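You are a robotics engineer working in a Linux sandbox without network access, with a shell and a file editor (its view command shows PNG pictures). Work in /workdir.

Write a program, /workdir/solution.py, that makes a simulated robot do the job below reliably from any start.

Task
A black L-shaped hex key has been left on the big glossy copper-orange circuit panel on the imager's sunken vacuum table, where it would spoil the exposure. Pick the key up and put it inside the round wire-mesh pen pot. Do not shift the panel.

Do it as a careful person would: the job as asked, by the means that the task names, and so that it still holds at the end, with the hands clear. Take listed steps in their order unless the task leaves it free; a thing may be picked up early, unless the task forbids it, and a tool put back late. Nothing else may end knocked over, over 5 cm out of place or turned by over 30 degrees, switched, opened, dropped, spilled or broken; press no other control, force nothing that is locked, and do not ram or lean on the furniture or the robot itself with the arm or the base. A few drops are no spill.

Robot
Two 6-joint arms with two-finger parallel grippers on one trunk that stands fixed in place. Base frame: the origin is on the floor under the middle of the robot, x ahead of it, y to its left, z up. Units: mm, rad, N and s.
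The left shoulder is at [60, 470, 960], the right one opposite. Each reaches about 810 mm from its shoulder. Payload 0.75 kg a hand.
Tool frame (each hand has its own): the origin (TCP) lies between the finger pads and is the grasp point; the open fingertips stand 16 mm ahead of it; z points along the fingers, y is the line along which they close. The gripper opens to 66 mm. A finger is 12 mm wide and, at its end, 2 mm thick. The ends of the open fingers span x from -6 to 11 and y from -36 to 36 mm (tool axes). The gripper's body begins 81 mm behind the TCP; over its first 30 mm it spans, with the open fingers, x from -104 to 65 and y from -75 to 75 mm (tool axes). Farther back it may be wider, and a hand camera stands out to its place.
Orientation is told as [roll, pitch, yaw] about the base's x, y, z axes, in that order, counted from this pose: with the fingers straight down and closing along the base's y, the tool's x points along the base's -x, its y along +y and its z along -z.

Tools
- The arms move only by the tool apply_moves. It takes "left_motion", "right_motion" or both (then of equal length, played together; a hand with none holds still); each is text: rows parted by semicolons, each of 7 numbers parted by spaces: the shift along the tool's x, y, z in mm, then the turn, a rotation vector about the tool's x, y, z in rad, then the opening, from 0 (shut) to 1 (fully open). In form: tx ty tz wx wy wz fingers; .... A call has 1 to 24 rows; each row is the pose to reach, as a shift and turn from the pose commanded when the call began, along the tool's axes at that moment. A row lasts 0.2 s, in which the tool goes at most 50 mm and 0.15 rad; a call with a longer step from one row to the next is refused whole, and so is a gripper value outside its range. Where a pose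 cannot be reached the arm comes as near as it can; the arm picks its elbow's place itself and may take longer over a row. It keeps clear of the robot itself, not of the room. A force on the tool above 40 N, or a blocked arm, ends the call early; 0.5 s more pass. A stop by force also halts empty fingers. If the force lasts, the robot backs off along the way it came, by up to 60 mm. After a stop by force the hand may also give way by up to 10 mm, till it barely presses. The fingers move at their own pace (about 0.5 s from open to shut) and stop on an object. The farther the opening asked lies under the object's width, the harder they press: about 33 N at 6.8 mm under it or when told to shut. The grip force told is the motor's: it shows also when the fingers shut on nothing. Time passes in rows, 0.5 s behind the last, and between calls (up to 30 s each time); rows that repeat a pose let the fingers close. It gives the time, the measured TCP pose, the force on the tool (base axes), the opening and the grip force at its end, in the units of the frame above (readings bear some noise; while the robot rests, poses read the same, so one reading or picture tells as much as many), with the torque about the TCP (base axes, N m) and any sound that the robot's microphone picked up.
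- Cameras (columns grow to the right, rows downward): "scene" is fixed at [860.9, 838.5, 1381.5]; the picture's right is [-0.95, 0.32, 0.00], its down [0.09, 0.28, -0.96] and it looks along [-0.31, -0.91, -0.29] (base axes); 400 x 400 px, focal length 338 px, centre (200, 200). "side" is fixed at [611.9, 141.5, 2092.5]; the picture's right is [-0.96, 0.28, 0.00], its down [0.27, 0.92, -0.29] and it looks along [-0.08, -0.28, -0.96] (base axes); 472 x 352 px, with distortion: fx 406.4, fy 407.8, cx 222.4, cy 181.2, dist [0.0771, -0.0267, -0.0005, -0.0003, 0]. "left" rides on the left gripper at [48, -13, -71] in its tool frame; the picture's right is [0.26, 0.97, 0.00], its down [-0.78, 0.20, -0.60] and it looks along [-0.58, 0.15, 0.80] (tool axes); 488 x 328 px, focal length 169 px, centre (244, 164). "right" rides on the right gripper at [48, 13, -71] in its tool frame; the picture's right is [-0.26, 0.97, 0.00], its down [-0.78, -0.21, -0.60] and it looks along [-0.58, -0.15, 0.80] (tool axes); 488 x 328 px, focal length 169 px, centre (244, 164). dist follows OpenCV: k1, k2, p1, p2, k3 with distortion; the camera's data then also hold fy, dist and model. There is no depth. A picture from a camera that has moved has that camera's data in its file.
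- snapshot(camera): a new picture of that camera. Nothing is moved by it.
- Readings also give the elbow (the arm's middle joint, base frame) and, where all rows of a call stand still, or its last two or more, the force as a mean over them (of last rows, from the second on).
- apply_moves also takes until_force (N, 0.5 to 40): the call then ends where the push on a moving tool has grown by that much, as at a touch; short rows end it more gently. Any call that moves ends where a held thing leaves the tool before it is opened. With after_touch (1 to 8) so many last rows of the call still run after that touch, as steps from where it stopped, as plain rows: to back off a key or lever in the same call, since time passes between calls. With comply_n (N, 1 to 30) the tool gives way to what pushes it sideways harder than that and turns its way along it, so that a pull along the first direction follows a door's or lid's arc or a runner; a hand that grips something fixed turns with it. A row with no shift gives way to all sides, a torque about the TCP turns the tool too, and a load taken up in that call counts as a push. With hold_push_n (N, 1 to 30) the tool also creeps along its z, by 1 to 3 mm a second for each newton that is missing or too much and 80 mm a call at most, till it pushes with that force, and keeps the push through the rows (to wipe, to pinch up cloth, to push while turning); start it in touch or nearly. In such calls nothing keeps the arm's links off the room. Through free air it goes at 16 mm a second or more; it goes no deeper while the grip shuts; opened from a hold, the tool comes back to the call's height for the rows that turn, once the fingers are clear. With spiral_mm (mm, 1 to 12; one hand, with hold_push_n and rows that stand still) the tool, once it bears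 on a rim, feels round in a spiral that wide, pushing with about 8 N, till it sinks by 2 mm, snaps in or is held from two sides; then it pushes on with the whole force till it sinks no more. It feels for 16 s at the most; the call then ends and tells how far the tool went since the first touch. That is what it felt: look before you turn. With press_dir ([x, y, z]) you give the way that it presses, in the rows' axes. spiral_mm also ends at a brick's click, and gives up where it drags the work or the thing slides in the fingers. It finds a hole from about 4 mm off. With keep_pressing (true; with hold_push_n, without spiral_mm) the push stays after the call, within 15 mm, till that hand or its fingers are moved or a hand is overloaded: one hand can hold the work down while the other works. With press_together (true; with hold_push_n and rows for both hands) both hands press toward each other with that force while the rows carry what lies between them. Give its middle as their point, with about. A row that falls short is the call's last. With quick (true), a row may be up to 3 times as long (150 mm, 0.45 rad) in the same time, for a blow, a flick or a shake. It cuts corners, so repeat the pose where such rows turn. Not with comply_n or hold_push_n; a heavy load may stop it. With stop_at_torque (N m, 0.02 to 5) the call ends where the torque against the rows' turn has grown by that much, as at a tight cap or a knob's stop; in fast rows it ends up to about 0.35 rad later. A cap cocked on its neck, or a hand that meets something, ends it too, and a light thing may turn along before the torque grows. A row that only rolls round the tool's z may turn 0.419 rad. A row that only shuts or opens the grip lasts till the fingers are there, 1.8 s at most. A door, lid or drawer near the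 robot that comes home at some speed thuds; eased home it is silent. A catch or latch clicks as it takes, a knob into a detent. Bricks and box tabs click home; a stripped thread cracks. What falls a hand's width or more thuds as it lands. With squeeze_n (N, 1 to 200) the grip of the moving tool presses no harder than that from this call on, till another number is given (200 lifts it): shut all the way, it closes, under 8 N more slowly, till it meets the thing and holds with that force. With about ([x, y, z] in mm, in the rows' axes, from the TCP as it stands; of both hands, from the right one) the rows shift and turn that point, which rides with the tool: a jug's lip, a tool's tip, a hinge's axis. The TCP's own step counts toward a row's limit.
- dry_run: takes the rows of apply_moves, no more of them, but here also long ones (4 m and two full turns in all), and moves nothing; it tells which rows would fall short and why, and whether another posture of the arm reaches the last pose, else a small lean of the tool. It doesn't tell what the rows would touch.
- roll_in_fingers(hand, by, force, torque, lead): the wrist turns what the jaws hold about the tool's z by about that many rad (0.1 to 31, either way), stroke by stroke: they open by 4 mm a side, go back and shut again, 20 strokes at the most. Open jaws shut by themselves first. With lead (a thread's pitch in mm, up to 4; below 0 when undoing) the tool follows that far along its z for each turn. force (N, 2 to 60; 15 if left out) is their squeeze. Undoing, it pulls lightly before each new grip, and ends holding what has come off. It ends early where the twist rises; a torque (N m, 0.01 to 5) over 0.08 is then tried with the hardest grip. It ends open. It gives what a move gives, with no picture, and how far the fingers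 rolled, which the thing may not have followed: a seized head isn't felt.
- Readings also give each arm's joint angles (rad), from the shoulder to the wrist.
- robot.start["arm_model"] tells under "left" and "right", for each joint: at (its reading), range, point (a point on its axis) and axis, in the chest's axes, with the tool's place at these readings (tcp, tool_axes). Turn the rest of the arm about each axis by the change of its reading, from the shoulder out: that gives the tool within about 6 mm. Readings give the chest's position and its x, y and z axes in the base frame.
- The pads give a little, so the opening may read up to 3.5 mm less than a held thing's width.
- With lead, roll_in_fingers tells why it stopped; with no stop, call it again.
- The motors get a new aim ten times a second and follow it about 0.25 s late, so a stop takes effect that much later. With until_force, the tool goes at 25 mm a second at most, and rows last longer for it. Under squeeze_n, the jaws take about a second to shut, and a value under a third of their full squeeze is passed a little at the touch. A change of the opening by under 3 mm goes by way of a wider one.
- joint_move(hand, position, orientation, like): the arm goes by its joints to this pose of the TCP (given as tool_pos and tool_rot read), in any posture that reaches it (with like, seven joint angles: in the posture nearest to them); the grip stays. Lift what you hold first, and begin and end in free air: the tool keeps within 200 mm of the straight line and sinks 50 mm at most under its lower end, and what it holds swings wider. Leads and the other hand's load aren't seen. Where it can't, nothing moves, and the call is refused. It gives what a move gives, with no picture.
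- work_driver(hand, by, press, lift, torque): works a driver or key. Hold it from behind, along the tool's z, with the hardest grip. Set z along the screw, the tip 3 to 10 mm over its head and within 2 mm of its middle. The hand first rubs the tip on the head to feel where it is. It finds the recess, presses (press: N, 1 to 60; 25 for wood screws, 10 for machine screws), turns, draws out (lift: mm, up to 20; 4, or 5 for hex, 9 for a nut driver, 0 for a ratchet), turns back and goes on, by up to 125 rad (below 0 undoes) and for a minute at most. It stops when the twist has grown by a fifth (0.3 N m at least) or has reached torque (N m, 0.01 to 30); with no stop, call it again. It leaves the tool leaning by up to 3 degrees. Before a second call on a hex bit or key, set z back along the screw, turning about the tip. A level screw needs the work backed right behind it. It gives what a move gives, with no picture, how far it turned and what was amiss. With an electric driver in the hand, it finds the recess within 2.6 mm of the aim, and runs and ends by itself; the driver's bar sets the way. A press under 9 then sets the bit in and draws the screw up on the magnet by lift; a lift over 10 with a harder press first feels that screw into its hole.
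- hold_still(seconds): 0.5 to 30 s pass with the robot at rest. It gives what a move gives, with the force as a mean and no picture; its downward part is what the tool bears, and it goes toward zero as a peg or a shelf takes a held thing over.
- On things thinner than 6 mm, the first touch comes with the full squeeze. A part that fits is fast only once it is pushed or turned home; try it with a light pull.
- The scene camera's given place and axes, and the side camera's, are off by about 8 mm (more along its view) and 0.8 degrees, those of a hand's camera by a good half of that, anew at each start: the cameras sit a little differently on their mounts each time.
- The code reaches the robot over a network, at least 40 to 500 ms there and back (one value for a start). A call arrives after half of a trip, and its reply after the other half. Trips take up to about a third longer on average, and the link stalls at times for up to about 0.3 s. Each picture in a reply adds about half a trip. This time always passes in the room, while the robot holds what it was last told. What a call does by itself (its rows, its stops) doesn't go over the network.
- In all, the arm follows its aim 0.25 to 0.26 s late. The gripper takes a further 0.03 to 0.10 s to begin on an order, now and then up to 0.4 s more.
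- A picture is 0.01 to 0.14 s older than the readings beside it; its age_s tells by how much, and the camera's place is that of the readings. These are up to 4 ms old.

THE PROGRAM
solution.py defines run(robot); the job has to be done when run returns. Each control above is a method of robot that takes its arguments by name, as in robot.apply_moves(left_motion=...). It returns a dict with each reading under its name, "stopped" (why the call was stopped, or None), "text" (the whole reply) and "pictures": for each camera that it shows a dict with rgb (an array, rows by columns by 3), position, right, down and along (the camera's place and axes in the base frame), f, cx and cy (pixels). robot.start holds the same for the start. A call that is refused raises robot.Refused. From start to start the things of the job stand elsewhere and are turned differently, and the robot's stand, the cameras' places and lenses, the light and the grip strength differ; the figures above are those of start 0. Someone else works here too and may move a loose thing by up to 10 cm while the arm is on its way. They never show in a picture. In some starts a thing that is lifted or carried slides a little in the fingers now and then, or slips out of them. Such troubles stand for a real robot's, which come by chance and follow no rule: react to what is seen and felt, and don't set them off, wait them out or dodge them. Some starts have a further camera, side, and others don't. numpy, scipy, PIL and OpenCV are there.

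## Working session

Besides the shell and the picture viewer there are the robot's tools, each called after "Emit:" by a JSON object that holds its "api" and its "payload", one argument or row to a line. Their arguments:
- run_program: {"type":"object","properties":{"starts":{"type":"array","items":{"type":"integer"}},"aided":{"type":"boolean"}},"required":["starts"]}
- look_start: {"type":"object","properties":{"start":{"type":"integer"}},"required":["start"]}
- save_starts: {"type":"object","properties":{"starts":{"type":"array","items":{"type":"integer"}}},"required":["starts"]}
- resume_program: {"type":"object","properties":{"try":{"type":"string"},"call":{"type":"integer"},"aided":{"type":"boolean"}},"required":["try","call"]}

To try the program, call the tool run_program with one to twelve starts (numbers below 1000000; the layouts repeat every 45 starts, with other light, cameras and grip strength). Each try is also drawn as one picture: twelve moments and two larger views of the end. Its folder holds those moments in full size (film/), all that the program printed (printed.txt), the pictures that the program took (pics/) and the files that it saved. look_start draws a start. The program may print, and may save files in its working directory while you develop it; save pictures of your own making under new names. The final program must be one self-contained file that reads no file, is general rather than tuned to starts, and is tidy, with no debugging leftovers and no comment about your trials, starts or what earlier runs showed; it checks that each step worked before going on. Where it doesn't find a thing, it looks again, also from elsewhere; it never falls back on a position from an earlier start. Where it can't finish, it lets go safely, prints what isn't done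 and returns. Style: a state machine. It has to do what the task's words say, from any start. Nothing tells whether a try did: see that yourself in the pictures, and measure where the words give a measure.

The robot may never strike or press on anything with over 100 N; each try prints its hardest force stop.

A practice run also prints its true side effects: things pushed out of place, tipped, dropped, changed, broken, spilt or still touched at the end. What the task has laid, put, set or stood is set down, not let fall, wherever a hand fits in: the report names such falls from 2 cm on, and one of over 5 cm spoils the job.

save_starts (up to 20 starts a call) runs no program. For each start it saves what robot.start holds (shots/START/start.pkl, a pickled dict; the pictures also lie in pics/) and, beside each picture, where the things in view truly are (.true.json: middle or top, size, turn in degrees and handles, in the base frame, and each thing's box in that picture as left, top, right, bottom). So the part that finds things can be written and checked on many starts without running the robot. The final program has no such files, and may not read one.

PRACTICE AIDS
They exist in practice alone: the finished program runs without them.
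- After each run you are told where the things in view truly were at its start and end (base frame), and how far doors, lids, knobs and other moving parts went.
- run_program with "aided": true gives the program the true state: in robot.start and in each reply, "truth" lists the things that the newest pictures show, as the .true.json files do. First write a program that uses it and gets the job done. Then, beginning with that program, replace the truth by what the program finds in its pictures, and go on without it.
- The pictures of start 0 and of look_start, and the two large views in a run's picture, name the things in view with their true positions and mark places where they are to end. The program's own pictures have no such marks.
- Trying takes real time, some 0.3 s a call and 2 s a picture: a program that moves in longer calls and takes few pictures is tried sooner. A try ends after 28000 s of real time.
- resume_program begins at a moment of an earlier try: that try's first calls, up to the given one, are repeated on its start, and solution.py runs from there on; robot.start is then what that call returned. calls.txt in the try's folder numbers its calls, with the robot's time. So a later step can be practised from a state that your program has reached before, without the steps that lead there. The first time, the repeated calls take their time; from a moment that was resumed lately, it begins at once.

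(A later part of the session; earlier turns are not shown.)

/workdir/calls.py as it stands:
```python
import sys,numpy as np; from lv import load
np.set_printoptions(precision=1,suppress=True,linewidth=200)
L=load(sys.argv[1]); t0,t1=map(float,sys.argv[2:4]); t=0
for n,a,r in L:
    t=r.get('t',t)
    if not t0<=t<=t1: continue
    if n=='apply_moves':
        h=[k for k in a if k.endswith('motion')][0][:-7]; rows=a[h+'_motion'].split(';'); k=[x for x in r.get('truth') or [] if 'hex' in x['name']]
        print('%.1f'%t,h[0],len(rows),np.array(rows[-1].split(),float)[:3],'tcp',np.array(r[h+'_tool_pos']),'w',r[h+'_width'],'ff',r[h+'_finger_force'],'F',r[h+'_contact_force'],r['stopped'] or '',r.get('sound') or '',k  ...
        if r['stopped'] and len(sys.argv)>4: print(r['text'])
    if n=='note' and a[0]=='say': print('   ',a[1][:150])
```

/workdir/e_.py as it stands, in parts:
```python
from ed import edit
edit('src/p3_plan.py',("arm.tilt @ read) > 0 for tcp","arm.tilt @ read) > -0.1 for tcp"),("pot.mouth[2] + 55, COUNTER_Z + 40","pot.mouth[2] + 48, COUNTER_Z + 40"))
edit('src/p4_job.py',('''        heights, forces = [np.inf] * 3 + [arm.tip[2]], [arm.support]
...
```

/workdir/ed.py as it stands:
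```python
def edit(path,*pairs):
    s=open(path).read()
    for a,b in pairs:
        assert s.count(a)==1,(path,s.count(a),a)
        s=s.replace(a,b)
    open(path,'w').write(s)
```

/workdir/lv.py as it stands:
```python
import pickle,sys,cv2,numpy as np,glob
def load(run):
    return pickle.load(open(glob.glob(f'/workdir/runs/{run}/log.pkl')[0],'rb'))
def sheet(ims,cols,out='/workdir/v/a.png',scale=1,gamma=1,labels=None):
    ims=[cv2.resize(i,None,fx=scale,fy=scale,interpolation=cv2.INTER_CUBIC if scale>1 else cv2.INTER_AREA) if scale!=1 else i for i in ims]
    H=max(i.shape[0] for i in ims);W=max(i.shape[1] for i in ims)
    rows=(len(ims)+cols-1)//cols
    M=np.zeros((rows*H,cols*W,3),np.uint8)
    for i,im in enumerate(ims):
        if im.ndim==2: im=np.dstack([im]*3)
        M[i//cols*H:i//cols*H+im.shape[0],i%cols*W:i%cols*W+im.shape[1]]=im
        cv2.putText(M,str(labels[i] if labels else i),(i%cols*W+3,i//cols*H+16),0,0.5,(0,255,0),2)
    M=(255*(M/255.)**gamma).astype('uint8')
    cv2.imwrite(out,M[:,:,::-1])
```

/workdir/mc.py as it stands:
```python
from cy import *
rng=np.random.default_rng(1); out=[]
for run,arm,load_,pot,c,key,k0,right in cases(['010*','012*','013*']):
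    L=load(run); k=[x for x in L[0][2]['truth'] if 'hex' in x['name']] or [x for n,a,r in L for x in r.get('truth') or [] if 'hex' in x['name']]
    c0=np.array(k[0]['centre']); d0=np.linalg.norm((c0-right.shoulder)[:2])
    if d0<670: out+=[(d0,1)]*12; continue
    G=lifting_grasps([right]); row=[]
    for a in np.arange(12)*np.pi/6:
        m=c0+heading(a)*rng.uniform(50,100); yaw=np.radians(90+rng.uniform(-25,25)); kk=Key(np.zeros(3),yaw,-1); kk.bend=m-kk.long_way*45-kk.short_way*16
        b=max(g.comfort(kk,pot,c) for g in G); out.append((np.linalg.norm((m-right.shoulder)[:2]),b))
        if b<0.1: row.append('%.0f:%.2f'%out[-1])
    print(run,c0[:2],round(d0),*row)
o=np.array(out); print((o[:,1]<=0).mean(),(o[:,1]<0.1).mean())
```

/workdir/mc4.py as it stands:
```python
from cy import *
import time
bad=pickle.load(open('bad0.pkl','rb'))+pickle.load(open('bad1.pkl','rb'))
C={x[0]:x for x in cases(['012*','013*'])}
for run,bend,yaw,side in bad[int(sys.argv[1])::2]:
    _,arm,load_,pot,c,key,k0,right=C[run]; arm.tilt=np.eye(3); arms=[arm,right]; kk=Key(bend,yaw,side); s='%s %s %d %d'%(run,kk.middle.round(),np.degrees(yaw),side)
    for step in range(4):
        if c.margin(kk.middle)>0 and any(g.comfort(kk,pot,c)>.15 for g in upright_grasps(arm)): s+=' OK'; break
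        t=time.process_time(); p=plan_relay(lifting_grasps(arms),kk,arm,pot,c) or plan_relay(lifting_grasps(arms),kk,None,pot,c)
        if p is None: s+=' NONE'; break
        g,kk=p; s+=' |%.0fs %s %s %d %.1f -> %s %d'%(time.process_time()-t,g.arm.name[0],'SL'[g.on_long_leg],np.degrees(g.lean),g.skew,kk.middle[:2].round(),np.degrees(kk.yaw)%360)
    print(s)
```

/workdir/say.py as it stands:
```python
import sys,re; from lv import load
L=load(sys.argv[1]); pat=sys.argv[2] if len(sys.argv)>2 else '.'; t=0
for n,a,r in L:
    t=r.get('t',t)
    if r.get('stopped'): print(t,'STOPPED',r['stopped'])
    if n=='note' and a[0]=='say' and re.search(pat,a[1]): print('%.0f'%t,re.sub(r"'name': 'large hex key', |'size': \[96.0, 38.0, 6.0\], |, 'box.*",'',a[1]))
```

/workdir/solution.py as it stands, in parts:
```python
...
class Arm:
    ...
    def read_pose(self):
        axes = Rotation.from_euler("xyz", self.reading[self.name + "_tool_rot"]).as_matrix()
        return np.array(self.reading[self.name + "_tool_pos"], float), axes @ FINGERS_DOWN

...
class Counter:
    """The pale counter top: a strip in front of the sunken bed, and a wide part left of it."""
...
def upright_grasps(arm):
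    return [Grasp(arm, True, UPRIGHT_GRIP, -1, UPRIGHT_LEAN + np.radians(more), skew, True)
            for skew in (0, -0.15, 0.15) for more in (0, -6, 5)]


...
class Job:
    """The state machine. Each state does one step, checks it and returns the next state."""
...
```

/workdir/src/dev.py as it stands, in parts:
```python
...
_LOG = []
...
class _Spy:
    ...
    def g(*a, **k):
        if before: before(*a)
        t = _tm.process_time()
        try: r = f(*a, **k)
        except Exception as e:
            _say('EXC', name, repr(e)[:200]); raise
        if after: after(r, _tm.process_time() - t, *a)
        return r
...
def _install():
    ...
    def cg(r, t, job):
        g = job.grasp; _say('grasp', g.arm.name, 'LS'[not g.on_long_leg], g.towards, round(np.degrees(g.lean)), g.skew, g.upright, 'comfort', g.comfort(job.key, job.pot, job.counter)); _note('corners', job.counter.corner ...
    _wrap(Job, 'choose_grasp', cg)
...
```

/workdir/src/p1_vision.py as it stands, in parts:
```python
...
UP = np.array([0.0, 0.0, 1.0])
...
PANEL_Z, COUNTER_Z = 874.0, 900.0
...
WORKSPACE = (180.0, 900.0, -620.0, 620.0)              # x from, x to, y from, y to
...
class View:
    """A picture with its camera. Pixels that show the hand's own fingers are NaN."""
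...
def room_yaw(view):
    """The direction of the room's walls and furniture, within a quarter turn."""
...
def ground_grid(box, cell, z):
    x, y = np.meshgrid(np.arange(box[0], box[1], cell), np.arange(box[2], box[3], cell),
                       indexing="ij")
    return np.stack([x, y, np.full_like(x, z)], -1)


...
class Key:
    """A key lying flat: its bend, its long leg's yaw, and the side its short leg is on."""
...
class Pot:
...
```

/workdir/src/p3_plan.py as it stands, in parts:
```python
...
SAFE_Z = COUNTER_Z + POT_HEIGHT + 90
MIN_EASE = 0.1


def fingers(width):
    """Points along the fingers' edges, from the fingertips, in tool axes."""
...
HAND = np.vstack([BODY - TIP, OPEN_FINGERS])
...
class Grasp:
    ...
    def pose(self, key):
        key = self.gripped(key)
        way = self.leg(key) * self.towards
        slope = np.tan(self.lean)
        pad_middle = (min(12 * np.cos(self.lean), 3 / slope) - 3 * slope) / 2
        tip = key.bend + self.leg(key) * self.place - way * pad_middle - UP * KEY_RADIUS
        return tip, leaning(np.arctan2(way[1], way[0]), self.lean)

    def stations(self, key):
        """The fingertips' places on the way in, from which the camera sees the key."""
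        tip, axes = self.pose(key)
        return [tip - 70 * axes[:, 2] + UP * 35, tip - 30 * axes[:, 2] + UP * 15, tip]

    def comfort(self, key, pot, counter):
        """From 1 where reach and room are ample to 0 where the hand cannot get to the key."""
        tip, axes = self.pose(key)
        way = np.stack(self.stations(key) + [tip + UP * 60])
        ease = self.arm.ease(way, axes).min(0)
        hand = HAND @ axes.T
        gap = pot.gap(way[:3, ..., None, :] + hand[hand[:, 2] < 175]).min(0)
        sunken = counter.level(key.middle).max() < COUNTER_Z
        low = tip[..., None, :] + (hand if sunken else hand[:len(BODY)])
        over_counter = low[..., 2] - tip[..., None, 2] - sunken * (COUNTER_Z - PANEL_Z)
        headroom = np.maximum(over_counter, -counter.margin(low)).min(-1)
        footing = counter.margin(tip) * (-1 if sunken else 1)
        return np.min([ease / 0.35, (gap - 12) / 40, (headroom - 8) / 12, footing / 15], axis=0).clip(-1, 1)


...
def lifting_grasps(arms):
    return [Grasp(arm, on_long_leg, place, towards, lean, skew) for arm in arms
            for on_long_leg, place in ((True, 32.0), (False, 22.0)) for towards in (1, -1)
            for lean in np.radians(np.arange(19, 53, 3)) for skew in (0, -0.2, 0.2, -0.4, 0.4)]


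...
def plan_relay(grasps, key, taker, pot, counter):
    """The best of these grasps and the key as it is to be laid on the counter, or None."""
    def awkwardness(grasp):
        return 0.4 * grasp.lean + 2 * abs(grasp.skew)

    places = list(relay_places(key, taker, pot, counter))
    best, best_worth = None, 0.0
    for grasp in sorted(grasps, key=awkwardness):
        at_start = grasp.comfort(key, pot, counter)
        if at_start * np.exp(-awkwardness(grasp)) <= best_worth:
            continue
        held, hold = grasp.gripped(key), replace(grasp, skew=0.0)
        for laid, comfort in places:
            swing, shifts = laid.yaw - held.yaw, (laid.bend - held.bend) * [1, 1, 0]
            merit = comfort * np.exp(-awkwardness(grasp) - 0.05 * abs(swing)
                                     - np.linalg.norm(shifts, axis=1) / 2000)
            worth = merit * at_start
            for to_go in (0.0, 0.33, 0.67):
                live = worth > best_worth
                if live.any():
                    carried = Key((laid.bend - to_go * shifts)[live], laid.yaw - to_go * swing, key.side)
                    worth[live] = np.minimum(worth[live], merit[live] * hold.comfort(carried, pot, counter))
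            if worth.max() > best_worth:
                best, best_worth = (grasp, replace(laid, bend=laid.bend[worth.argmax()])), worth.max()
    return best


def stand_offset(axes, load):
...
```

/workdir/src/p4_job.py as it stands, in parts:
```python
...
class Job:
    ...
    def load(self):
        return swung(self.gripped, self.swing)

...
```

```bash
cd /workdir && python3 - <<'EOF'
from ed import edit
edit('src/p3_plan.py',
('''    def comfort(self, key, pot, counter):
        """From 1 where reach and room are ample to 0 where the hand cannot get to the key."""
        tip, axes = self.pose(key)
        way = np.stack(self.stations(key) + [tip + UP * 60])
        ease = self.arm.ease(way, axes).min(0)
        hand = HAND @ axes.T
        gap = pot.gap(way[:3, ..., None, :] + hand[hand[:, 2] < 175]).min(0)
        sunken''','''    def freedom(self, way, axes, pot):
        """From 1 where reach and room by the pot are ample to 0 where the hand cannot pass."""
        hand = HAND @ axes.T
        gap = pot.gap(way[..., None, :] + hand[hand[:, 2] < 175])
        return np.minimum(self.arm.ease(way, axes) / 0.35, (gap - 12) / 40).min(0)

    def comfort(self, key, pot, counter):
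        """Likewise for taking the key or laying it down, which needs footing and headroom too."""
        tip, axes = self.pose(key)
        freedom = self.freedom(np.stack(self.stations(key) + [tip + UP * 60]), axes, pot)
        hand = HAND @ axes.T
        sunken'''),
("""        return np.min([ease / 0.35, (gap - 12) / 40, (headroom - 8) / 12, footing / 15], axis=0).clip(-1, 1)
""","""        return np.min([freedom, (headroom - 8) / 12, footing / 15], axis=0).clip(-1, 1)
"""),
("""            for to_go in (0.0, 0.33, 0.67):
                live = worth > best_worth
                if live.any():
                    carried = Key((laid.bend - to_go * shifts)[live], laid.yaw - to_go * swing, key.side)
                    worth[live] = np.minimum(worth[live], merit[live] * hold.comfort(carried, pot, counter))
""","""            for to_go in (0.0, 0.33, 0.67):
                live = worth > best_worth
                if not live.any():
                    break
                carried = Key((laid.bend - to_go * shifts)[live], laid.yaw - to_go * swing, key.side)
                tips, axes = hold.pose(carried)
                there = (hold.freedom(tips[None] + UP * 35, axes, pot) if to_go
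                         else hold.comfort(carried, pot, counter))
                worth[live] = np.minimum(worth[live], merit[live] * there)
"""))
EOF
export OMP_NUM_THREADS=1; timeout 570 python3 mc4.py 0 & timeout 570 python3 mc4.py 1; wait
```

```text
013_start23 [ 735. -171.  877.] 165 1 NONE
013_start23 [ 679. -129.  877.] 357 -1 |2s r L 46 0.4 -> [ 416. -164.] 107 OK
013_start21 [518. -28. 877.] 44 -1 |1s r L 19 0.0 -> [432.  -9.] 74 OK
012_start17 [ 570. -148.  877.] 2 -1 |1s r L 19 0.0 -> [468. -55.] 92 OK
013_start23 [ 665. -153.  877.] 301 1 |7s r S 43 0.0 -> [ 436. -138.] 291 |1s r L 19 0.0 -> [ 418. -157.] 121 OK
013_start23 [523. -96. 877.] 17 -1 |1s r L 19 -0.2 -> [ 416. -164.] 107 OK
012_start17 [589. -90. 877.] 63 1 |1s r L 34 0.0 -> [470. -79.] 103 OK
013_start29 [646. -81. 877.] 244 -1 |2s r L 52 -0.2 -> [ 361. -195.] 114 OK
013_start23 [520. -24. 877.] 26 -1 NONE
012_start17 [ 596. -147.  877.] 259 -1 |1s r L 37 -0.2 -> [ 459. -139.] 129 OK
013_start23 [562. -82. 877.] 309 -1 |3s r S 19 -0.2 -> [ 402. -164.] 99 OK
013_start29 [591. -66. 877.] 325 1 |3s r S 34 0.0 -> [371. -94.] 75 OK
013_start28 [395. 221. 903.] 33 1 NONE
012_start20 [558. 218. 903.] 273 1 NONE
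012_start11 [353. 182. 903.] 192 -1 NONE
012_start20 [575. 164. 903.] 357 -1 NONE
012_start20 [636. -54. 877.] 20 1 |1s r L 46 0.0 -> [429. -25.] 90 OK
012_start19 [634. -91. 877.] 140 -1 |1s r S 49 0.0 -> [ 409. -125.] 90 OK
013_start29 [600. -62. 877.] 302 1 |3s r S 40 0.0 -> [364. -94.] 72 OK
013_start25 [509. -86. 877.] 69 1 |1s r L 19 0.4 -> [ 422. -117.] 99 OK
012_start15 [ 637. -134.  877.] 271 -1 |3s r L 52 -0.4 -> [444.  71.] 191 OK
013_start23 [ 672. -155.  877.] 263 1 |2s r L 46 -0.4 -> [ 417. -148.] 123 OK
012_start19 [ 647. -176.  877.] 287 -1 |4s r S 28 0.0 -> [ 389. -118.] 77 OK
013_start25 [ 490. -104.  877.] 272 1 |1s r S 19 0.0 -> [ 401. -148.] 102 OK
012_start19 [ 699. -162.  877.] 159 -1 |1s r L 52 0.4 -> [ 407. -176.] 119 OK
012_start17 [ 635. -116.  877.] 270 1 |1s r L 49 -0.2 -> [ 463. -143.] 130 OK
012_start15 [526. -43. 877.] 205 1 |1s r L 34 0.0 -> [ 416. -159.] 125 OK
013_start27 [ 501. -134.  877.] 254 1 |2s r S 19 0.2 -> [ 399. -149.] 104 OK
012_start17 [506. 281. 903.] 226 -1 NONE
013_start24 [637. -68. 877.] 129 -1 |2s r S 49 -0.2 -> [ 340. -185.] 89 OK
012_start16 [ 696. -185.  877.] 271 1 |3s r S 52 0.2 -> [428.  28.] 281 |1s l S 19 0.0 -> [437. 276.] 241 OK
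012_start16 [ 685. -154.  877.] 278 -1 |3s r S 40 0.4 -> [386. -92.] 68 OK
012_start16 [ 699. -126.  877.] 137 -1 NONE
012_start20 [566. -41. 877.] 298 -1 |3s r S 31 0.0 -> [ 388. -128.] 78 OK
```

```bash
cd /workdir && python3 - <<'EOF'
from ed import edit
edit('src/p3_plan.py',
("""            for on_long_leg, place in ((True, 32.0), (False, 22.0)) for towards in (1, -1)
""","""            for on_long_leg, place in LIFTING_GRIPS for towards in (1, -1)
"""),
("""MIN_EASE = 0.1
""","""MIN_EASE = 0.1
# Where to pinch (on the long leg or not, how far from the bend), and how awkward that is.
LIFTING_GRIPS = {(True, 32): 0.0, (False, 22): 0.0, (True, 17): 0.7, (True, 55): 0.7, (True, 80): 1.2}
"""),
("""        return 0.4 * grasp.lean + 2 * abs(grasp.skew)
""","""        return LIFTING_GRIPS[grasp.on_long_leg, grasp.place] + 0.4 * grasp.lean + 2 * abs(grasp.skew)
"""),
("""        at_start = grasp.comfort(key, pot, counter)
        if at_start * np.exp(-awkwardness(grasp)) <= best_worth:
            continue
""","""        needed = best_worth * np.exp(awkwardness(grasp))
        at_start = grasp.comfort(key, pot, counter) if needed < 1 else 0.0
        if at_start <= needed:
            continue
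"""))
EOF
sed -i "s/'SL'\[g.on_long_leg\],/'SL'[g.on_long_leg]+str(g.place)+' c%.2f'%g.comfort(k_,pot,c),/; s/g,kk=p;/k_=kk; g,kk=p;/" mc4.py
export OMP_NUM_THREADS=1; (timeout 570 python3 mc4.py 0 & timeout 570 python3 mc4.py 1; wait) | grep -v "L32\|S22"; timeout 500 python3 mc.py | tail -1
```

```text
013_start25 [509. -86. 877.] 69 1 |1s r L55 c0.62 19 0.0 -> [ 422. -117.] 99 OK
012_start17 [ 635. -116.  877.] 270 1 |1s r L80 c0.50 49 -0.2 -> [487. 118.] 210 OK
012_start17 [506. 281. 903.] 226 -1 |1s l L80 c0.15 52 0.4 -> [535. 179.] 206 OK
012_start16 [ 696. -185.  877.] 271 1 |2s r L55 c0.19 52 -0.4 -> [442.  74.] 201 OK
012_start16 [ 699. -126.  877.] 137 -1 NONE
012_start20 [566. -41. 877.] 298 -1 |3s l L17 c0.36 40 0.2 -> [436. 238.] 68 OK
013_start23 [ 735. -171.  877.] 165 1 |2s r L80 c0.68 52 0.4 -> [ 411. -136.] 135 OK
013_start21 [518. -28. 877.] 44 -1 |1s r L80 c0.81 37 0.0 -> [432.  -9.] 74 OK
013_start23 [523. -96. 877.] 17 -1 |2s r L55 c0.99 28 0.0 -> [ 416. -164.] 107 OK
013_start23 [520. -24. 877.] 26 -1 |1s r L55 c0.13 40 0.2 -> [ 407. -154.] 106 OK
013_start28 [395. 221. 903.] 33 1 |3s l L17 c0.09 19 0.4 -> [403. 123.] 203 OK
012_start20 [558. 218. 903.] 273 1 NONE
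012_start11 [353. 182. 903.] 192 -1 |2s l L80 c0.11 52 0.4 -> [485. 102.] 202 OK
012_start20 [575. 164. 903.] 357 -1 |1s l L17 c0.18 52 0.2 -> [456. 268.] 67 OK
0.05246913580246913 0.05864197530864197
```

```bash
cd /workdir && cat mkexp.py b.sh src/e5.py; grep -n "" runs/020_start23/calls.txt | sed -n '100,135p' | cut -c1-120; cat summ2.py
```

```text
import sys,pickle; from lv import *
run,call,variants=sys.argv[1],int(sys.argv[2]),sys.argv[3]
L=load(run); i=0
for n,a,r in L:
    if n=='note' and a[0]=='view' and a[1]=='left': tilt,mount=a[7],a[6]
    if n in('apply_moves','snapshot'):
        i+=1
        if i>call: break
s=dict(L[0][2]); s.pop('truth',None); s['pictures']={h:{k:v for k,v in p.items() if k!='rgb'} for h,p in s['pictures'].items() if h in('left','right')}
src=''.join(open('src/%s.py'%n).read() for n in('p1_vision','p2_arm','p3_plan','p4_job','e5'))
open('solution.py','w').write(src+'\nBLOB=%r\nAIM_OFF=np.zeros(3)\nVARIANTS=%s\n'%(pickle.dumps((s,tilt,mount)).hex(),variants))
cd /workdir; cat src/p1_vision.py src/p2_arm.py src/p3_plan.py src/p4_job.py src/dev.py > solution.py; python3 -c "import ast;ast.parse(open('/workdir/solution.py').read())"


import pickle
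class _R:
    def __init__(s, robot, start): s._r = robot; s.start = start; s.Refused = robot.Refused
    def __getattr__(s, n): return getattr(s._r, n)
def kt(arm):
    k = [x for x in arm.reading.get('truth') or [] if 'hex' in x['name']]
    return k and k[0]
def run(robot):
    np.set_printoptions(precision=1, suppress=True, linewidth=200)
    start, tilt, mount = pickle.loads(bytes.fromhex(BLOB))
    start['pictures'] = {h: dict(p, rgb=np.zeros((328, 488, 3), np.uint8)) for h, p in start['pictures'].items()}
    arm = Arm(_R(robot, start), 'left'); arm.tilt = tilt; arm.mount = mount
    arm.reading = robot.hold_still(seconds=0.5)
    arm.aim_tcp, arm.aim_axes = arm.read_pose(); arm.opening = 34 / 66
    arm.aim_tcp = arm.aim_tcp + AIM_OFF
    k0 = kt(arm); c0 = np.array(k0['centre']); tip0 = arm.tip; axes0 = arm.axes
    print('lean', np.degrees(np.arccos(-axes0[2, 2])), 'roll', np.degrees(np.arcsin(axes0[2, 1])))
    way0 = unit(axes0[:, 2] * [1, 1, 0])
    for lean, ahead, roll, skew, squeeze in VARIANTS:
        k = kt(arm); c = np.array(k['centre']); dy = np.radians((k['yaw'] - k0['yaw'] + 180) % 360 - 180)
        way = turn(UP * dy) @ way0
        tip = c + turn(UP * dy) @ (tip0 - c0) + way * ahead; tip[2] = tip0[2]
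        axes = turn(way * np.radians(roll)) @ leaning(np.arctan2(way[1], way[0]) + np.radians(skew), np.radians(lean))
        Job.rise(arm, tip0[2] + 20); arm.set_opening(30, squeeze_n=200)
        arm.move(tip + UP * 55, axes, 15); Job.settle(arm, tip + UP * 28, axes)
        Job.touch_down(arm, tip, 14)
        rest = arm.tip
        arm.set_opening(0, squeeze_n=squeeze); arm.set_opening(0)
        w = arm.width; t0 = arm.reading['t']; k1 = kt(arm)
        back = (c0 - c) * [1, 1, 0] + way * 8
        try:
            Job.rise(arm, tip0[2] + 18); arm.move(arm.aim + back, None, 8)
        except Slipped: pass
        log = []
        while arm.width > 1.5 and arm.reading['t'] < t0 + 10:
            k2 = kt(arm); log.append((float(round(k2["centre"][2] - arm.tip[2], 1)), k2['tilt'], arm.width))
            arm.reading = robot.hold_still(seconds=1.5)
        print((lean, ahead, roll, skew, squeeze), 'rest', rest - tip, 'w', w, 'tilt', k1['tilt'], 'HELD' if arm.width > 1.5 else 'DROP %.0f' % (arm.reading['t'] - t0), log[:1], log[-1:], kt(arm)['centre'], kt(arm)['yaw'])
        if arm.width > 1.5:
            Job.touch_down(arm, np.r_[(c0 + tip - c)[:2], tip0[2]], 14); arm.set_opening(20)
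        else: arm.set_opening(20)
        if kt(arm)['centre'][2] < 895 or kt(arm)['tilt'] > 20: break
100:100 131.6 s apply_moves
101:101 131.7 s snapshot
102:102 133.2 s apply_moves
103:103 135.1 s apply_moves
104:104 136.1 s apply_moves
105:105 141.6 s apply_moves
106:106 147.0 s apply_moves
107:107 148.0 s apply_moves
108:108 149.5 s apply_moves
109:109 150.2 s apply_moves
110:110 150.3 s snapshot
111:111 152.9 s apply_moves
112:112 153.0 s snapshot
113:113 154.4 s apply_moves
114:114 155.2 s apply_moves
115:115 156.5 s apply_moves
116:116 157.3 s apply_moves
117:117 158.8 s apply_moves
118:118 159.6 s apply_moves
119:119 159.7 s snapshot
120:120 162.9 s apply_moves
121:121 165.5 s apply_moves
122:122 165.5 s snapshot
123:123 168.2 s apply_moves
124:124 168.2 s snapshot
125:125 169.2 s apply_moves
126:126 170.0 s apply_moves
127:127 171.3 s apply_moves
128:128 172.9 s apply_moves
129:129 173.7 s apply_moves
130:130 173.7 s snapshot
131:131 175.2 s apply_moves
132:132 176.0 s apply_moves
133:133 176.8 s apply_moves
134:134 177.5 s apply_moves
135:135 178.3 s apply_moves
from lv import *
import glob,re
for p in sorted(x for pat in sys.argv[1:] for x in glob.glob('runs/%s/log.pkl'%pat)):
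    run=p.split('/')[1]; L=load(run); out=[]; st=''; t=0; mv={}; fmax=0
    for n,a,r in L:
        t=r.get('t',t)
        if r.get('stopped'): out.append('STOP(%s)'%r['stopped'][:60])
        for x in r.get('truth') or []:
            if x['name'] in('circuit panel','pen pot'): mv.setdefault(x['name'],[]).append(x['centre'][:2]+[x['yaw']])
        if n=='note' and a[0]=='say':
            s=a[1]
            if s.startswith('STATE'):
                st=s[6:]
                if st in('find_key','find_pot','recover'): out.append(st.upper()[:6]+'@%.0f'%t)
            elif s.startswith('grasp'): out.append('|'+' '.join(s.split()[1:6])[:1]+''.join(' '+w for w in s.split()[2:6])+' c'+s.split()[-1])
            elif s.startswith('refit'): out.append(re.search(r's(-?\d\.\d+)',s).group(1).replace('0.','.'))
            elif s.startswith('touched'): out.append('T'+re.sub(r' +',',',s[8:s.index(']')+1].replace('[ ','[')))
            elif s.startswith('lifted'): out.append('L'+re.sub(r' +',',',s[7:].replace('[ ','[')))
            elif s.startswith('EXC') or s.startswith('CRASH'): out.append(s[:90] if s[0]=='E' else s)
            elif s.startswith('fit_pot'): out.append('rim'+s.split('rim ')[1].split()[0])
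            elif s.startswith('key_in_pot'): out.append('area'+s.split()[1])
            elif s.startswith('search_pot') and 'near' in s: m=re.search(r'\] s(-?\d\.\d+)',s); out.append('P'+(m.group(1) if m else '-'))
    print(run,'%.0fs'%t,' '.join(out),{k[:3]:(np.array(v[-1])-v[0]).tolist() for k,v in mv.items() if v[-1]!=v[0]})
```

```bash
cd /workdir && cat > mkres.py <<'EOF'
import sys,pickle; from lv import *
run,call,state=sys.argv[1],int(sys.argv[2]),sys.argv[3]
L=load(run); i=0; S=dict(arms={},pot=None)
for n,a,r in L:
    if n=='note':
        if a[0]=='view': S['arms'][a[1]]=(a[7],a[6])
        if a[0]=='pot' and (S['pot'] is None or a[2]>S['pot'][1]): S['pot']=a[1:]
        if a[0]=='key': S['key']=a[1:]
        if a[0]=='corners': S['corners']=a[1:]
        if a[0]=='load': S['load']=a[1]
    if n in('apply_moves','snapshot'):
        i+=1
        if i>call: break
s=dict(L[0][2]); s.pop('truth',None)
exec(open('src/p1_vision.py').read()); S['yaw']=room_yaw(View(s['pictures']['scene']))
s['pictures']={h:{k:v for k,v in p.items() if k!='rgb'} for h,p in s['pictures'].items()}
src=''.join(open('src/%s.py'%n).read() for n in('p1_vision','p2_arm','p3_plan','p4_job','dev'))
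src+='''
BLOB=%r
_init=Job.__init__
def __init__(job,robot):
    start,S=_pk.loads(bytes.fromhex(BLOB))
    start['pictures']={h:dict(p,rgb=np.zeros((328,488,3),np.uint8)) for h,p in start['pictures'].items()}
    robot.start=start; _LOG[0]=('start',{},start); _init(job,robot); job.yaw=S['yaw']; r=robot.hold_still(seconds=0.5)
    for arm in job.arms:
        arm.reading=r; arm.aim_tcp,arm.aim_axes=arm.read_pose(); arm.opening=min(arm.width/66,1)*(arm.width>6)
        if arm.name in S['arms']: arm.tilt,arm.mount=S['arms'][arm.name]
        arm.calibrate_mount=lambda p:None
    c=job.counter=Counter.__new__(Counter); c.ground=ground_grid(WORKSPACE,5.,COUNTER_Z); c.corner,c.bed_corner=S['corners']
    job.pot=Pot(*S['pot']); job.key=Key(*S['key'][:3]); job.lead=job.key.middle
    if %r=='sight_pot':
        job.arms[0].holding=True; job.grasp=upright_grasps(job.arms[0])[0]; job.gripped=S['load']
    job.survey=lambda:getattr(job,%r)
Job.__init__=__init__
'''%(pickle.dumps((s,S)).hex(),state,state)
open('solution.py','w').write(src)
EOF
python3 mkres.py 020_start23 107 sight_pot; grep -n " 10[345]\.[0-9] s" runs/020_start6/calls.txt
python3 - <<'EOF'
from ed import edit
edit('summ2.py',("            elif s.startswith('key_in_pot')","            elif s.startswith('swing') and s.split()[1]!='0.0': out.append('SWING'+s.split()[1])\n            elif s.startswith('key_in_pot')"))
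edit('src/dev.py',("'LS'[not g.on_long_leg],","'LS'[not g.on_long_leg] + '%d' % g.place,"))
EOF
python3 mkres.py 020_start23 107 sight_pot
```

```text
66:66 103.0 s apply_moves
67:67 104.4 s apply_moves
68:68 105.8 s apply_moves
```

Emit:
{"api": "resume_program", "payload": {
  "try": "020_start23",
  "call": 107,
  "aided": true
}}

```text
start 23: the program ran to its end; ended at 186 s after 33 calls; force stops 0; side effects: none; picture: runs/021_start23/film.png
truly, at the start (base frame, mm): large hex key middle [685.0, -130.0, 877.0], turned -90.0 degrees; pen pot middle [506.0, 82.0, 950.0], turned 144.0 degrees; circuit panel middle [829.0, -260.0, 873.0], turned -90.0 degrees; cordless mouse middle [448.0, -770.0, 920.0], turned -96.0 degrees; hard mouse mat middle [455.0, -797.0, 901.0], turned -89.0 degrees; vacuum switch middle [350.0, -720.0, 801.0], turned to 0.0 degrees (shut 0.0, open 90.0); imager start button middle [353.0, -820.0, 800.0], slid to -0.0 (shut 0.0, open 4.0)
truly, at the end (base frame, mm): large hex key middle [516.0, 87.0, 953.0], turned -91.0 degrees; pen pot middle [506.0, 82.0, 950.0], turned 144.0 degrees; circuit panel middle [829.0, -260.0, 873.0], turned -90.0 degrees; cordless mouse middle [448.0, -770.0, 920.0], turned -96.0 degrees
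truly, parts that move: vacuum switch turns from 0 (shut) to 90 (open) degrees: 0 at the start, 0 to 0 on the way, 0 at the end; imager start button slides from 0 (shut) to 4 (open) mm: -0 at the start, -0 to -0 on the way, -0 at the end; vacuum table slides from 0 (shut) to 760 (open) mm: 0 at the start, 0 to 0 on the way, 0 at the end
The hex key stands in the pen pot.
```

```bash
cd /workdir && python3 say.py 021_start23 | cut -c1-150; python3 mkres.py 020_start6 67 find_key
```

```text
149 STATE sight_pot
149 insertion 0.1s ('leans', [41, 41], 'room', 11.2)
151 search_pot 0.3s near [501.  78. 905.] s0.44|[498.  -1. 899.] s0.08
151 STATE sight_load
154 swing 0.58 TRUE [496.0, 66.0, 1119.0] yaw -52.0 tilt 112
154 STATE sight_pot
154 insertion 0.2s ('leans', [37, 22], 'room', 12.9)
157 search_pot 0.3s near [503.  78. 906.] s0.57|[502.  11. 900.] s0.12
157 STATE sight_load
158 swing 0.54 TRUE [491.0, 103.0, 1116.0] yaw -47.0 tilt 109
158 STATE stand_in_pot
163 fit_pot [505.  77. 900.] s0.12 rim 0.68 TRUE [499.0, 80.0, 1004.0] yaw 9.0 tilt 90
174 touched [-2.1  2.5 16.8] F [-12.9, 10.9, -8.2]
178 STATE check
180 search_pot 0.2s near [504.  76. 891.] s0.57
180 key_in_pot 267 TRUE [516.0, 87.0, 953.0] yaw -91.0 tilt 92
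```

Emit:
{"api": "resume_program", "payload": {
  "try": "020_start6",
  "call": 67,
  "aided": true
}}

```text
start 6: the program ran to its end; ended at 779 s after 525 calls; force stops 0; side effects: pen pot was pushed out of place; picture: runs/022_start6/film.png
truly, at the start (base frame, mm): large hex key middle [547.0, -199.0, 878.0], turned -90.0 degrees; pen pot middle [472.0, 134.0, 949.0], turned 71.0 degrees; circuit panel middle [691.0, -329.0, 874.0], turned -90.0 degrees
truly, at the end (base frame, mm): large hex key middle [348.0, -136.0, 919.0], turned -97.0 degrees; pen pot middle [351.0, 201.0, 949.0], turned 55.0 degrees; circuit panel middle [691.0, -329.0, 874.0], turned -90.0 degrees; cordless mouse middle [398.0, -770.0, 920.0], turned -96.0 degrees; hard mouse mat middle [405.0, -797.0, 901.0], turned -89.0 degrees; vacuum switch middle [300.0, -720.0, 801.0], turned to 0.0 degrees (shut 0.0, open 90.0)
truly, parts that move: vacuum switch turns from 0 (shut) to 90 (open) degrees: 0 at the start, 0 to 0 on the way, 0 at the end; vacuum table slides from 0 (shut) to 760 (open) mm: 0 at the start, 0 to 0 on the way, 0 at the end
Not done: the hex key is not in the pen pot; the key would not go into the pot.
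```

```bash
cd /workdir; python3 summ2.py '022*' | cut -c1-2500; python3 say.py 022_start6 'refit|swing|fit_pot|key_in_pot|grasp|touched' | cut -c1-130 | head -60; python3 calls.py 021_start23 163 178 | cut -c1-170
```

```text
022_start6 779s FIND_K@106 |r S22 1 34 0 c1.0 .76 .61 .53 T[1.3,-0.5,1.9] .33 L[-0.4,0.2,-0.,] EXC pinch Blocked('the fingers did not close on the key') RECOVE@149 FIND_K@155 |r L32 1 46 0 c0.99 .36 .42 .28 FIND_K@182 |r L32 1 46 0 c1.0 .33 .36 .38 T[0.8,-0.5,-0.5] .23 L[0.9,1.2,-0.4] EXC pinch Slipped() RECOVE@240 FIND_K@243 |r L32 1 37 0 c1.0 .41 .33 .23 FIND_K@270 |r S22 1 34 0 c1.0 .73 .57 .54 T[1.5,-0.5,-0.6] .42 L[1.3,0.3,0.1] EXC pinch Blocked('the fingers did not close on the key') RECOVE@315 FIND_K@320 |r L32 1 37 0 c1.0 .44 .33 .23 FIND_K@347 |r L32 1 37 0 c1.0 .42 .29 .19 FIND_K@374 |r L32 1 37 0 c1.0 .42 .30 .22 FIND_K@401 |r L32 1 37 0 c1.0 .38 .31 .27 FIND_K@430 |r L32 1 37 0 c1.0 .44 .32 .25 FIND_K@457 |r L32 1 37 0 c1.0 .40 .33 .29 T[0.9,1.5,2.5] .19 L[0.4,-0.6,-0.1] T[-0.1,0.8,4.7] .44 |l L77 -1 45 0 c0.93 .38 .37 .37 T[-0.4,-0.5,-7.3] .40 .37 .36 T[-0.1,-0.5,1.8] .33 P0.70 rim0.09 P0.59 rim0.1 P0.60 rim0.11 P0.63 rim0.0 P0.68 rim-0.0 P0.63 rim0.0 P0.65 rim-0.0 P0.61 rim0.03 P0.61 rim-0.0 P0.41 P0.35 rim0.25 P0.38 T[-0.9,-1.5,2.8] {'pen': [-121.0, 67.0, -16.0]}
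118 STATE choose_grasp
118 grasp right S22 1 34 0 False comfort 1.0
126 refit [ 620. -231.  876.] 74 -1 s0.76 TRUE [636.0, -183.0, 894.0] yaw -104.0 tilt 90
128 refit [ 620. -232.  876.] 76 -1 s0.61 TRUE [636.0, -183.0, 894.0] yaw -104.0 tilt 90
130 refit [ 623. -231.  875.] 75 -1 s0.53 TRUE [636.0, -183.0, 894.0] yaw -104.0 tilt 90
141 touched [ 1.3 -0.5  1.9] F [-8.5, -4.9, 0.9]
141 refit [ 621. -229.  873.] 73 -1 s0.33 TRUE [636.0, -183.0, 894.0] yaw -104.0 tilt 90
166 STATE choose_grasp
166 grasp right L32 1 46 0 False comfort 0.99
177 refit [ 631. -229.  881.] 77 -1 s0.36 TRUE [635.0, -187.0, 894.0] yaw -104.0 tilt 90
180 refit [ 629. -227.  879.] 68 -1 s0.42 TRUE [635.0, -187.0, 894.0] yaw -104.0 tilt 90
182 refit [ 628. -236.  881.] 76 -1 s0.28 TRUE [635.0, -187.0, 894.0] yaw -104.0 tilt 90
195 STATE choose_grasp
195 grasp right L32 1 46 0 False comfort 1.0
205 refit [ 624. -250.  893.] 77 -1 s0.33 TRUE [635.0, -187.0, 894.0] yaw -104.0 tilt 90
209 refit [ 625. -244.  890.] 76 -1 s0.36 TRUE [635.0, -187.0, 894.0] yaw -104.0 tilt 90
211 refit [ 624. -239.  884.] 66 -1 s0.38 TRUE [635.0, -187.0, 894.0] yaw -104.0 tilt 90
226 touched [ 0.8 -0.5 -0.5] F [-4.4, -0.7, 1.7]
226 refit [ 617. -249.  886.] 72 -1 s0.23 TRUE [635.0, -187.0, 894.0] yaw -104.0 tilt 90
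254 STATE choose_grasp
254 grasp right L32 1 37 0 False comfort 1.0
264 refit [ 620. -239.  879.] 68 -1 s0.41 TRUE [634.0, -195.0, 894.0] yaw -113.0 tilt 90
267 refit [ 618. -242.  882.] 67 -1 s0.33 TRUE [634.0, -195.0, 894.0] yaw -113.0 tilt 90
270 refit [ 632. -228.  881.] 72 -1 s0.23 TRUE [634.0, -195.0, 894.0] yaw -113.0 tilt 90
283 STATE choose_grasp
283 grasp right S22 1 34 0 False comfort 1.0
291 refit [ 610. -241.  877.] 67 -1 s0.73 TRUE [634.0, -195.0, 894.0] yaw -113.0 tilt 90
293 refit [ 608. -239.  876.] 64 -1 s0.57 TRUE [634.0, -195.0, 894.0] yaw -113.0 tilt 90
295 refit [ 609. -240.  876.] 66 -1 s0.54 TRUE [634.0, -195.0, 894.0] yaw -113.0 tilt 90
308 touched [ 1.5 -0.5 -0.6] F [-10.6, -5.6, -0.5]
308 refit [ 611. -238.  873.] 64 -1 s0.42 TRUE [634.0, -195.0, 894.0] yaw -113.0 tilt 90
332 STATE choose_grasp
332 grasp right L32 1 37 0 False comfort 1.0
342 refit [ 617. -243.  883.] 66 -1 s0.44 TRUE [633.0, -198.0, 894.0] yaw -114.0 tilt 90
344 refit [ 616. -246.  884.] 66 -1 s0.33 TRUE [633.0, -198.0, 894.0] yaw -114.0 tilt 90
347 refit [ 612. -252.  886.] 66 -1 s0.23 TRUE [633.0, -198.0, 894.0] yaw -114.0 tilt 90
360 STATE choose_grasp
360 grasp right L32 1 37 0 False comfort 1.0
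370 refit [ 619. -241.  881.] 66 -1 s0.42 TRUE [633.0, -198.0, 894.0] yaw -114.0 tilt 90
372 refit [ 616. -246.  884.] 65 -1 s0.29 TRUE [633.0, -198.0, 894.0] yaw -114.0 tilt 90
374 refit [ 612. -253.  885.] 66 -1 s0.19 TRUE [633.0, -198.0, 894.0] yaw -114.0 tilt 90
387 STATE choose_grasp
387 grasp right L32 1 37 0 False comfort 1.0
396 refit [ 617. -244.  882.] 66 -1 s0.42 TRUE [633.0, -198.0, 894.0] yaw -114.0 tilt 90
399 refit [ 617. -246.  883.] 66 -1 s0.30 TRUE [633.0, -198.0, 894.0] yaw -114.0 tilt 90
401 refit [ 614. -249.  885.] 65 -1 s0.22 TRUE [633.0, -198.0, 894.0] yaw -114.0 tilt 90
414 STATE choose_grasp
414 grasp right L32 1 37 0 False comfort 1.0
424 refit [ 616. -246.  885.] 66 -1 s0.38 TRUE [633.0, -198.0, 894.0] yaw -114.0 tilt 90
427 refit [ 614. -249.  886.] 65 -1 s0.31 TRUE [633.0, -198.0, 894.0] yaw -114.0 tilt 90
430 refit [ 628. -233.  883.] 74 -1 s0.27 TRUE [633.0, -198.0, 894.0] yaw -114.0 tilt 90
442 STATE choose_grasp
442 grasp right L32 1 37 0 False comfort 1.0
452 refit [ 618. -242.  882.] 67 -1 s0.44 TRUE [633.0, -198.0, 894.0] yaw -114.0 tilt 90
455 refit [ 616. -246.  883.] 66 -1 s0.32 TRUE [633.0, -198.0, 894.0] yaw -114.0 tilt 90
457 refit [ 612. -252.  886.] 66 -1 s0.25 TRUE [633.0, -198.0, 894.0] yaw -114.0 tilt 90
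470 STATE choose_grasp
470 grasp right L32 1 37 0 False comfort 1.0
479 refit [ 619. -240.  880.] 67 -1 s0.40 TRUE [633.0, -198.0, 894.0] yaw -114.0 tilt 90
482 refit [ 617. -244.  882.] 67 -1 s0.33 TRUE [633.0, -198.0, 894.0] yaw -114.0 tilt 90
163.3 l 5 [11.3  9.8 53.2] tcp [ 499.6   86.6 1056.2] w 4.8 ff 31.2 F [-18.6, 17.6, -10.8]   ([499.0, 80.0, 1004.0], 9.0, 90)
    fit_pot [505.  77. 900.] s0.12 rim 0.68 TRUE [499.0, 80.0, 1004.0] yaw 9.0 tilt 90
165.1 l 5 [-4.6  4.8 23.2] tcp [ 502.8   83.7 1033.7] w 4.8 ff 30.9 F [5.3, -4.3, 6.1]   ([503.0, 77.0, 981.0], 9.0, 91)
165.8 l 1 [-1.3  1.1  2. ] tcp [ 502.4   84.1 1026.7] w 4.8 ff 30.6 F [8.6, -7.3, 6.6]   ([502.0, 78.0, 974.0], 11.0, 90)
166.6 l 1 [-1.1  1.   2.1] tcp [ 502.1   84.4 1021.8] w 4.8 ff 31.1 F [10.9, -8.8, 7.0]   ([502.0, 78.0, 970.0], 11.0, 90)
167.4 l 1 [-0.9  0.8  2.2] tcp [ 502.4   84.  1021.4] w 4.8 ff 31.0 F [9.9, -7.6, 5.8]   ([502.0, 78.0, 969.0], 11.0, 90)
168.1 l 1 [-1.1  0.9  2.1] tcp [ 501.8   84.2 1016.5] w 4.8 ff 30.6 F [10.2, -9.5, 5.8]   ([502.0, 78.0, 964.0], 12.0, 90)
168.9 l 1 [-1.   0.7  2.2] tcp [ 502.2   84.1 1014.2] w 4.8 ff 30.9 F [11.2, -8.2, 6.7]   ([502.0, 78.0, 962.0], 12.0, 90)
169.7 l 1 [-1.   0.8  2.2] tcp [ 501.8   84.2 1011.2] w 4.8 ff 31.0 F [3.0, -3.5, 1.5]   ([501.0, 78.0, 959.0], 12.0, 90)
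170.4 l 1 [-1.   0.7  2.2] tcp [ 501.7   84.3 1009.3] w 4.8 ff 31.2 F [11.4, -9.9, 4.9]   ([501.0, 78.0, 957.0], 12.0, 90)
171.2 l 1 [-0.9  0.6  2.3] tcp [ 502.    84.6 1008.1] w 4.8 ff 31.3 F [15.3, -14.1, 10.1]   ([501.0, 78.0, 956.0], 12.0, 90)
172.0 l 1 [-0.8  0.8  2.2] tcp [ 502.3   84.4 1007.9] w 4.8 ff 31.1 F [15.0, -14.4, 12.4]   ([502.0, 78.0, 956.0], 12.0, 90)
172.7 l 1 [-0.9  0.9  2.2] tcp [ 502.6   84.4 1007.8] w 4.8 ff 30.6 F [15.3, -13.3, 13.1]   ([502.0, 78.0, 956.0], 12.0, 90)
174.3 l 5 [  5.2  -5.1 -17.8] tcp [ 499.6   87.2 1016.5] w 4.8 ff 30.6 F [-12.9, 10.9, -8.2]   ([499.0, 81.0, 964.0], 13.0, 90)
    touched [-2.1  2.5 16.8] F [-12.9, 10.9, -8.2]
175.7 l 3 [0. 0. 0.] tcp [ 500.2   86.6 1018.4] w 12.0 ff 0.1 F [-11.4, 10.0, -7.6]   ([504.0, 84.0, 956.0], 4.0, 92)
177.6 l 7 [ 14.9 -14.8 -51.4] tcp [ 498.6   88.1 1081.2] w 12.0 ff 0.0 F [-19.5, 19.6, -12.4]   ([516.0, 87.0, 953.0], -91.0, 92)
    STATE check
```

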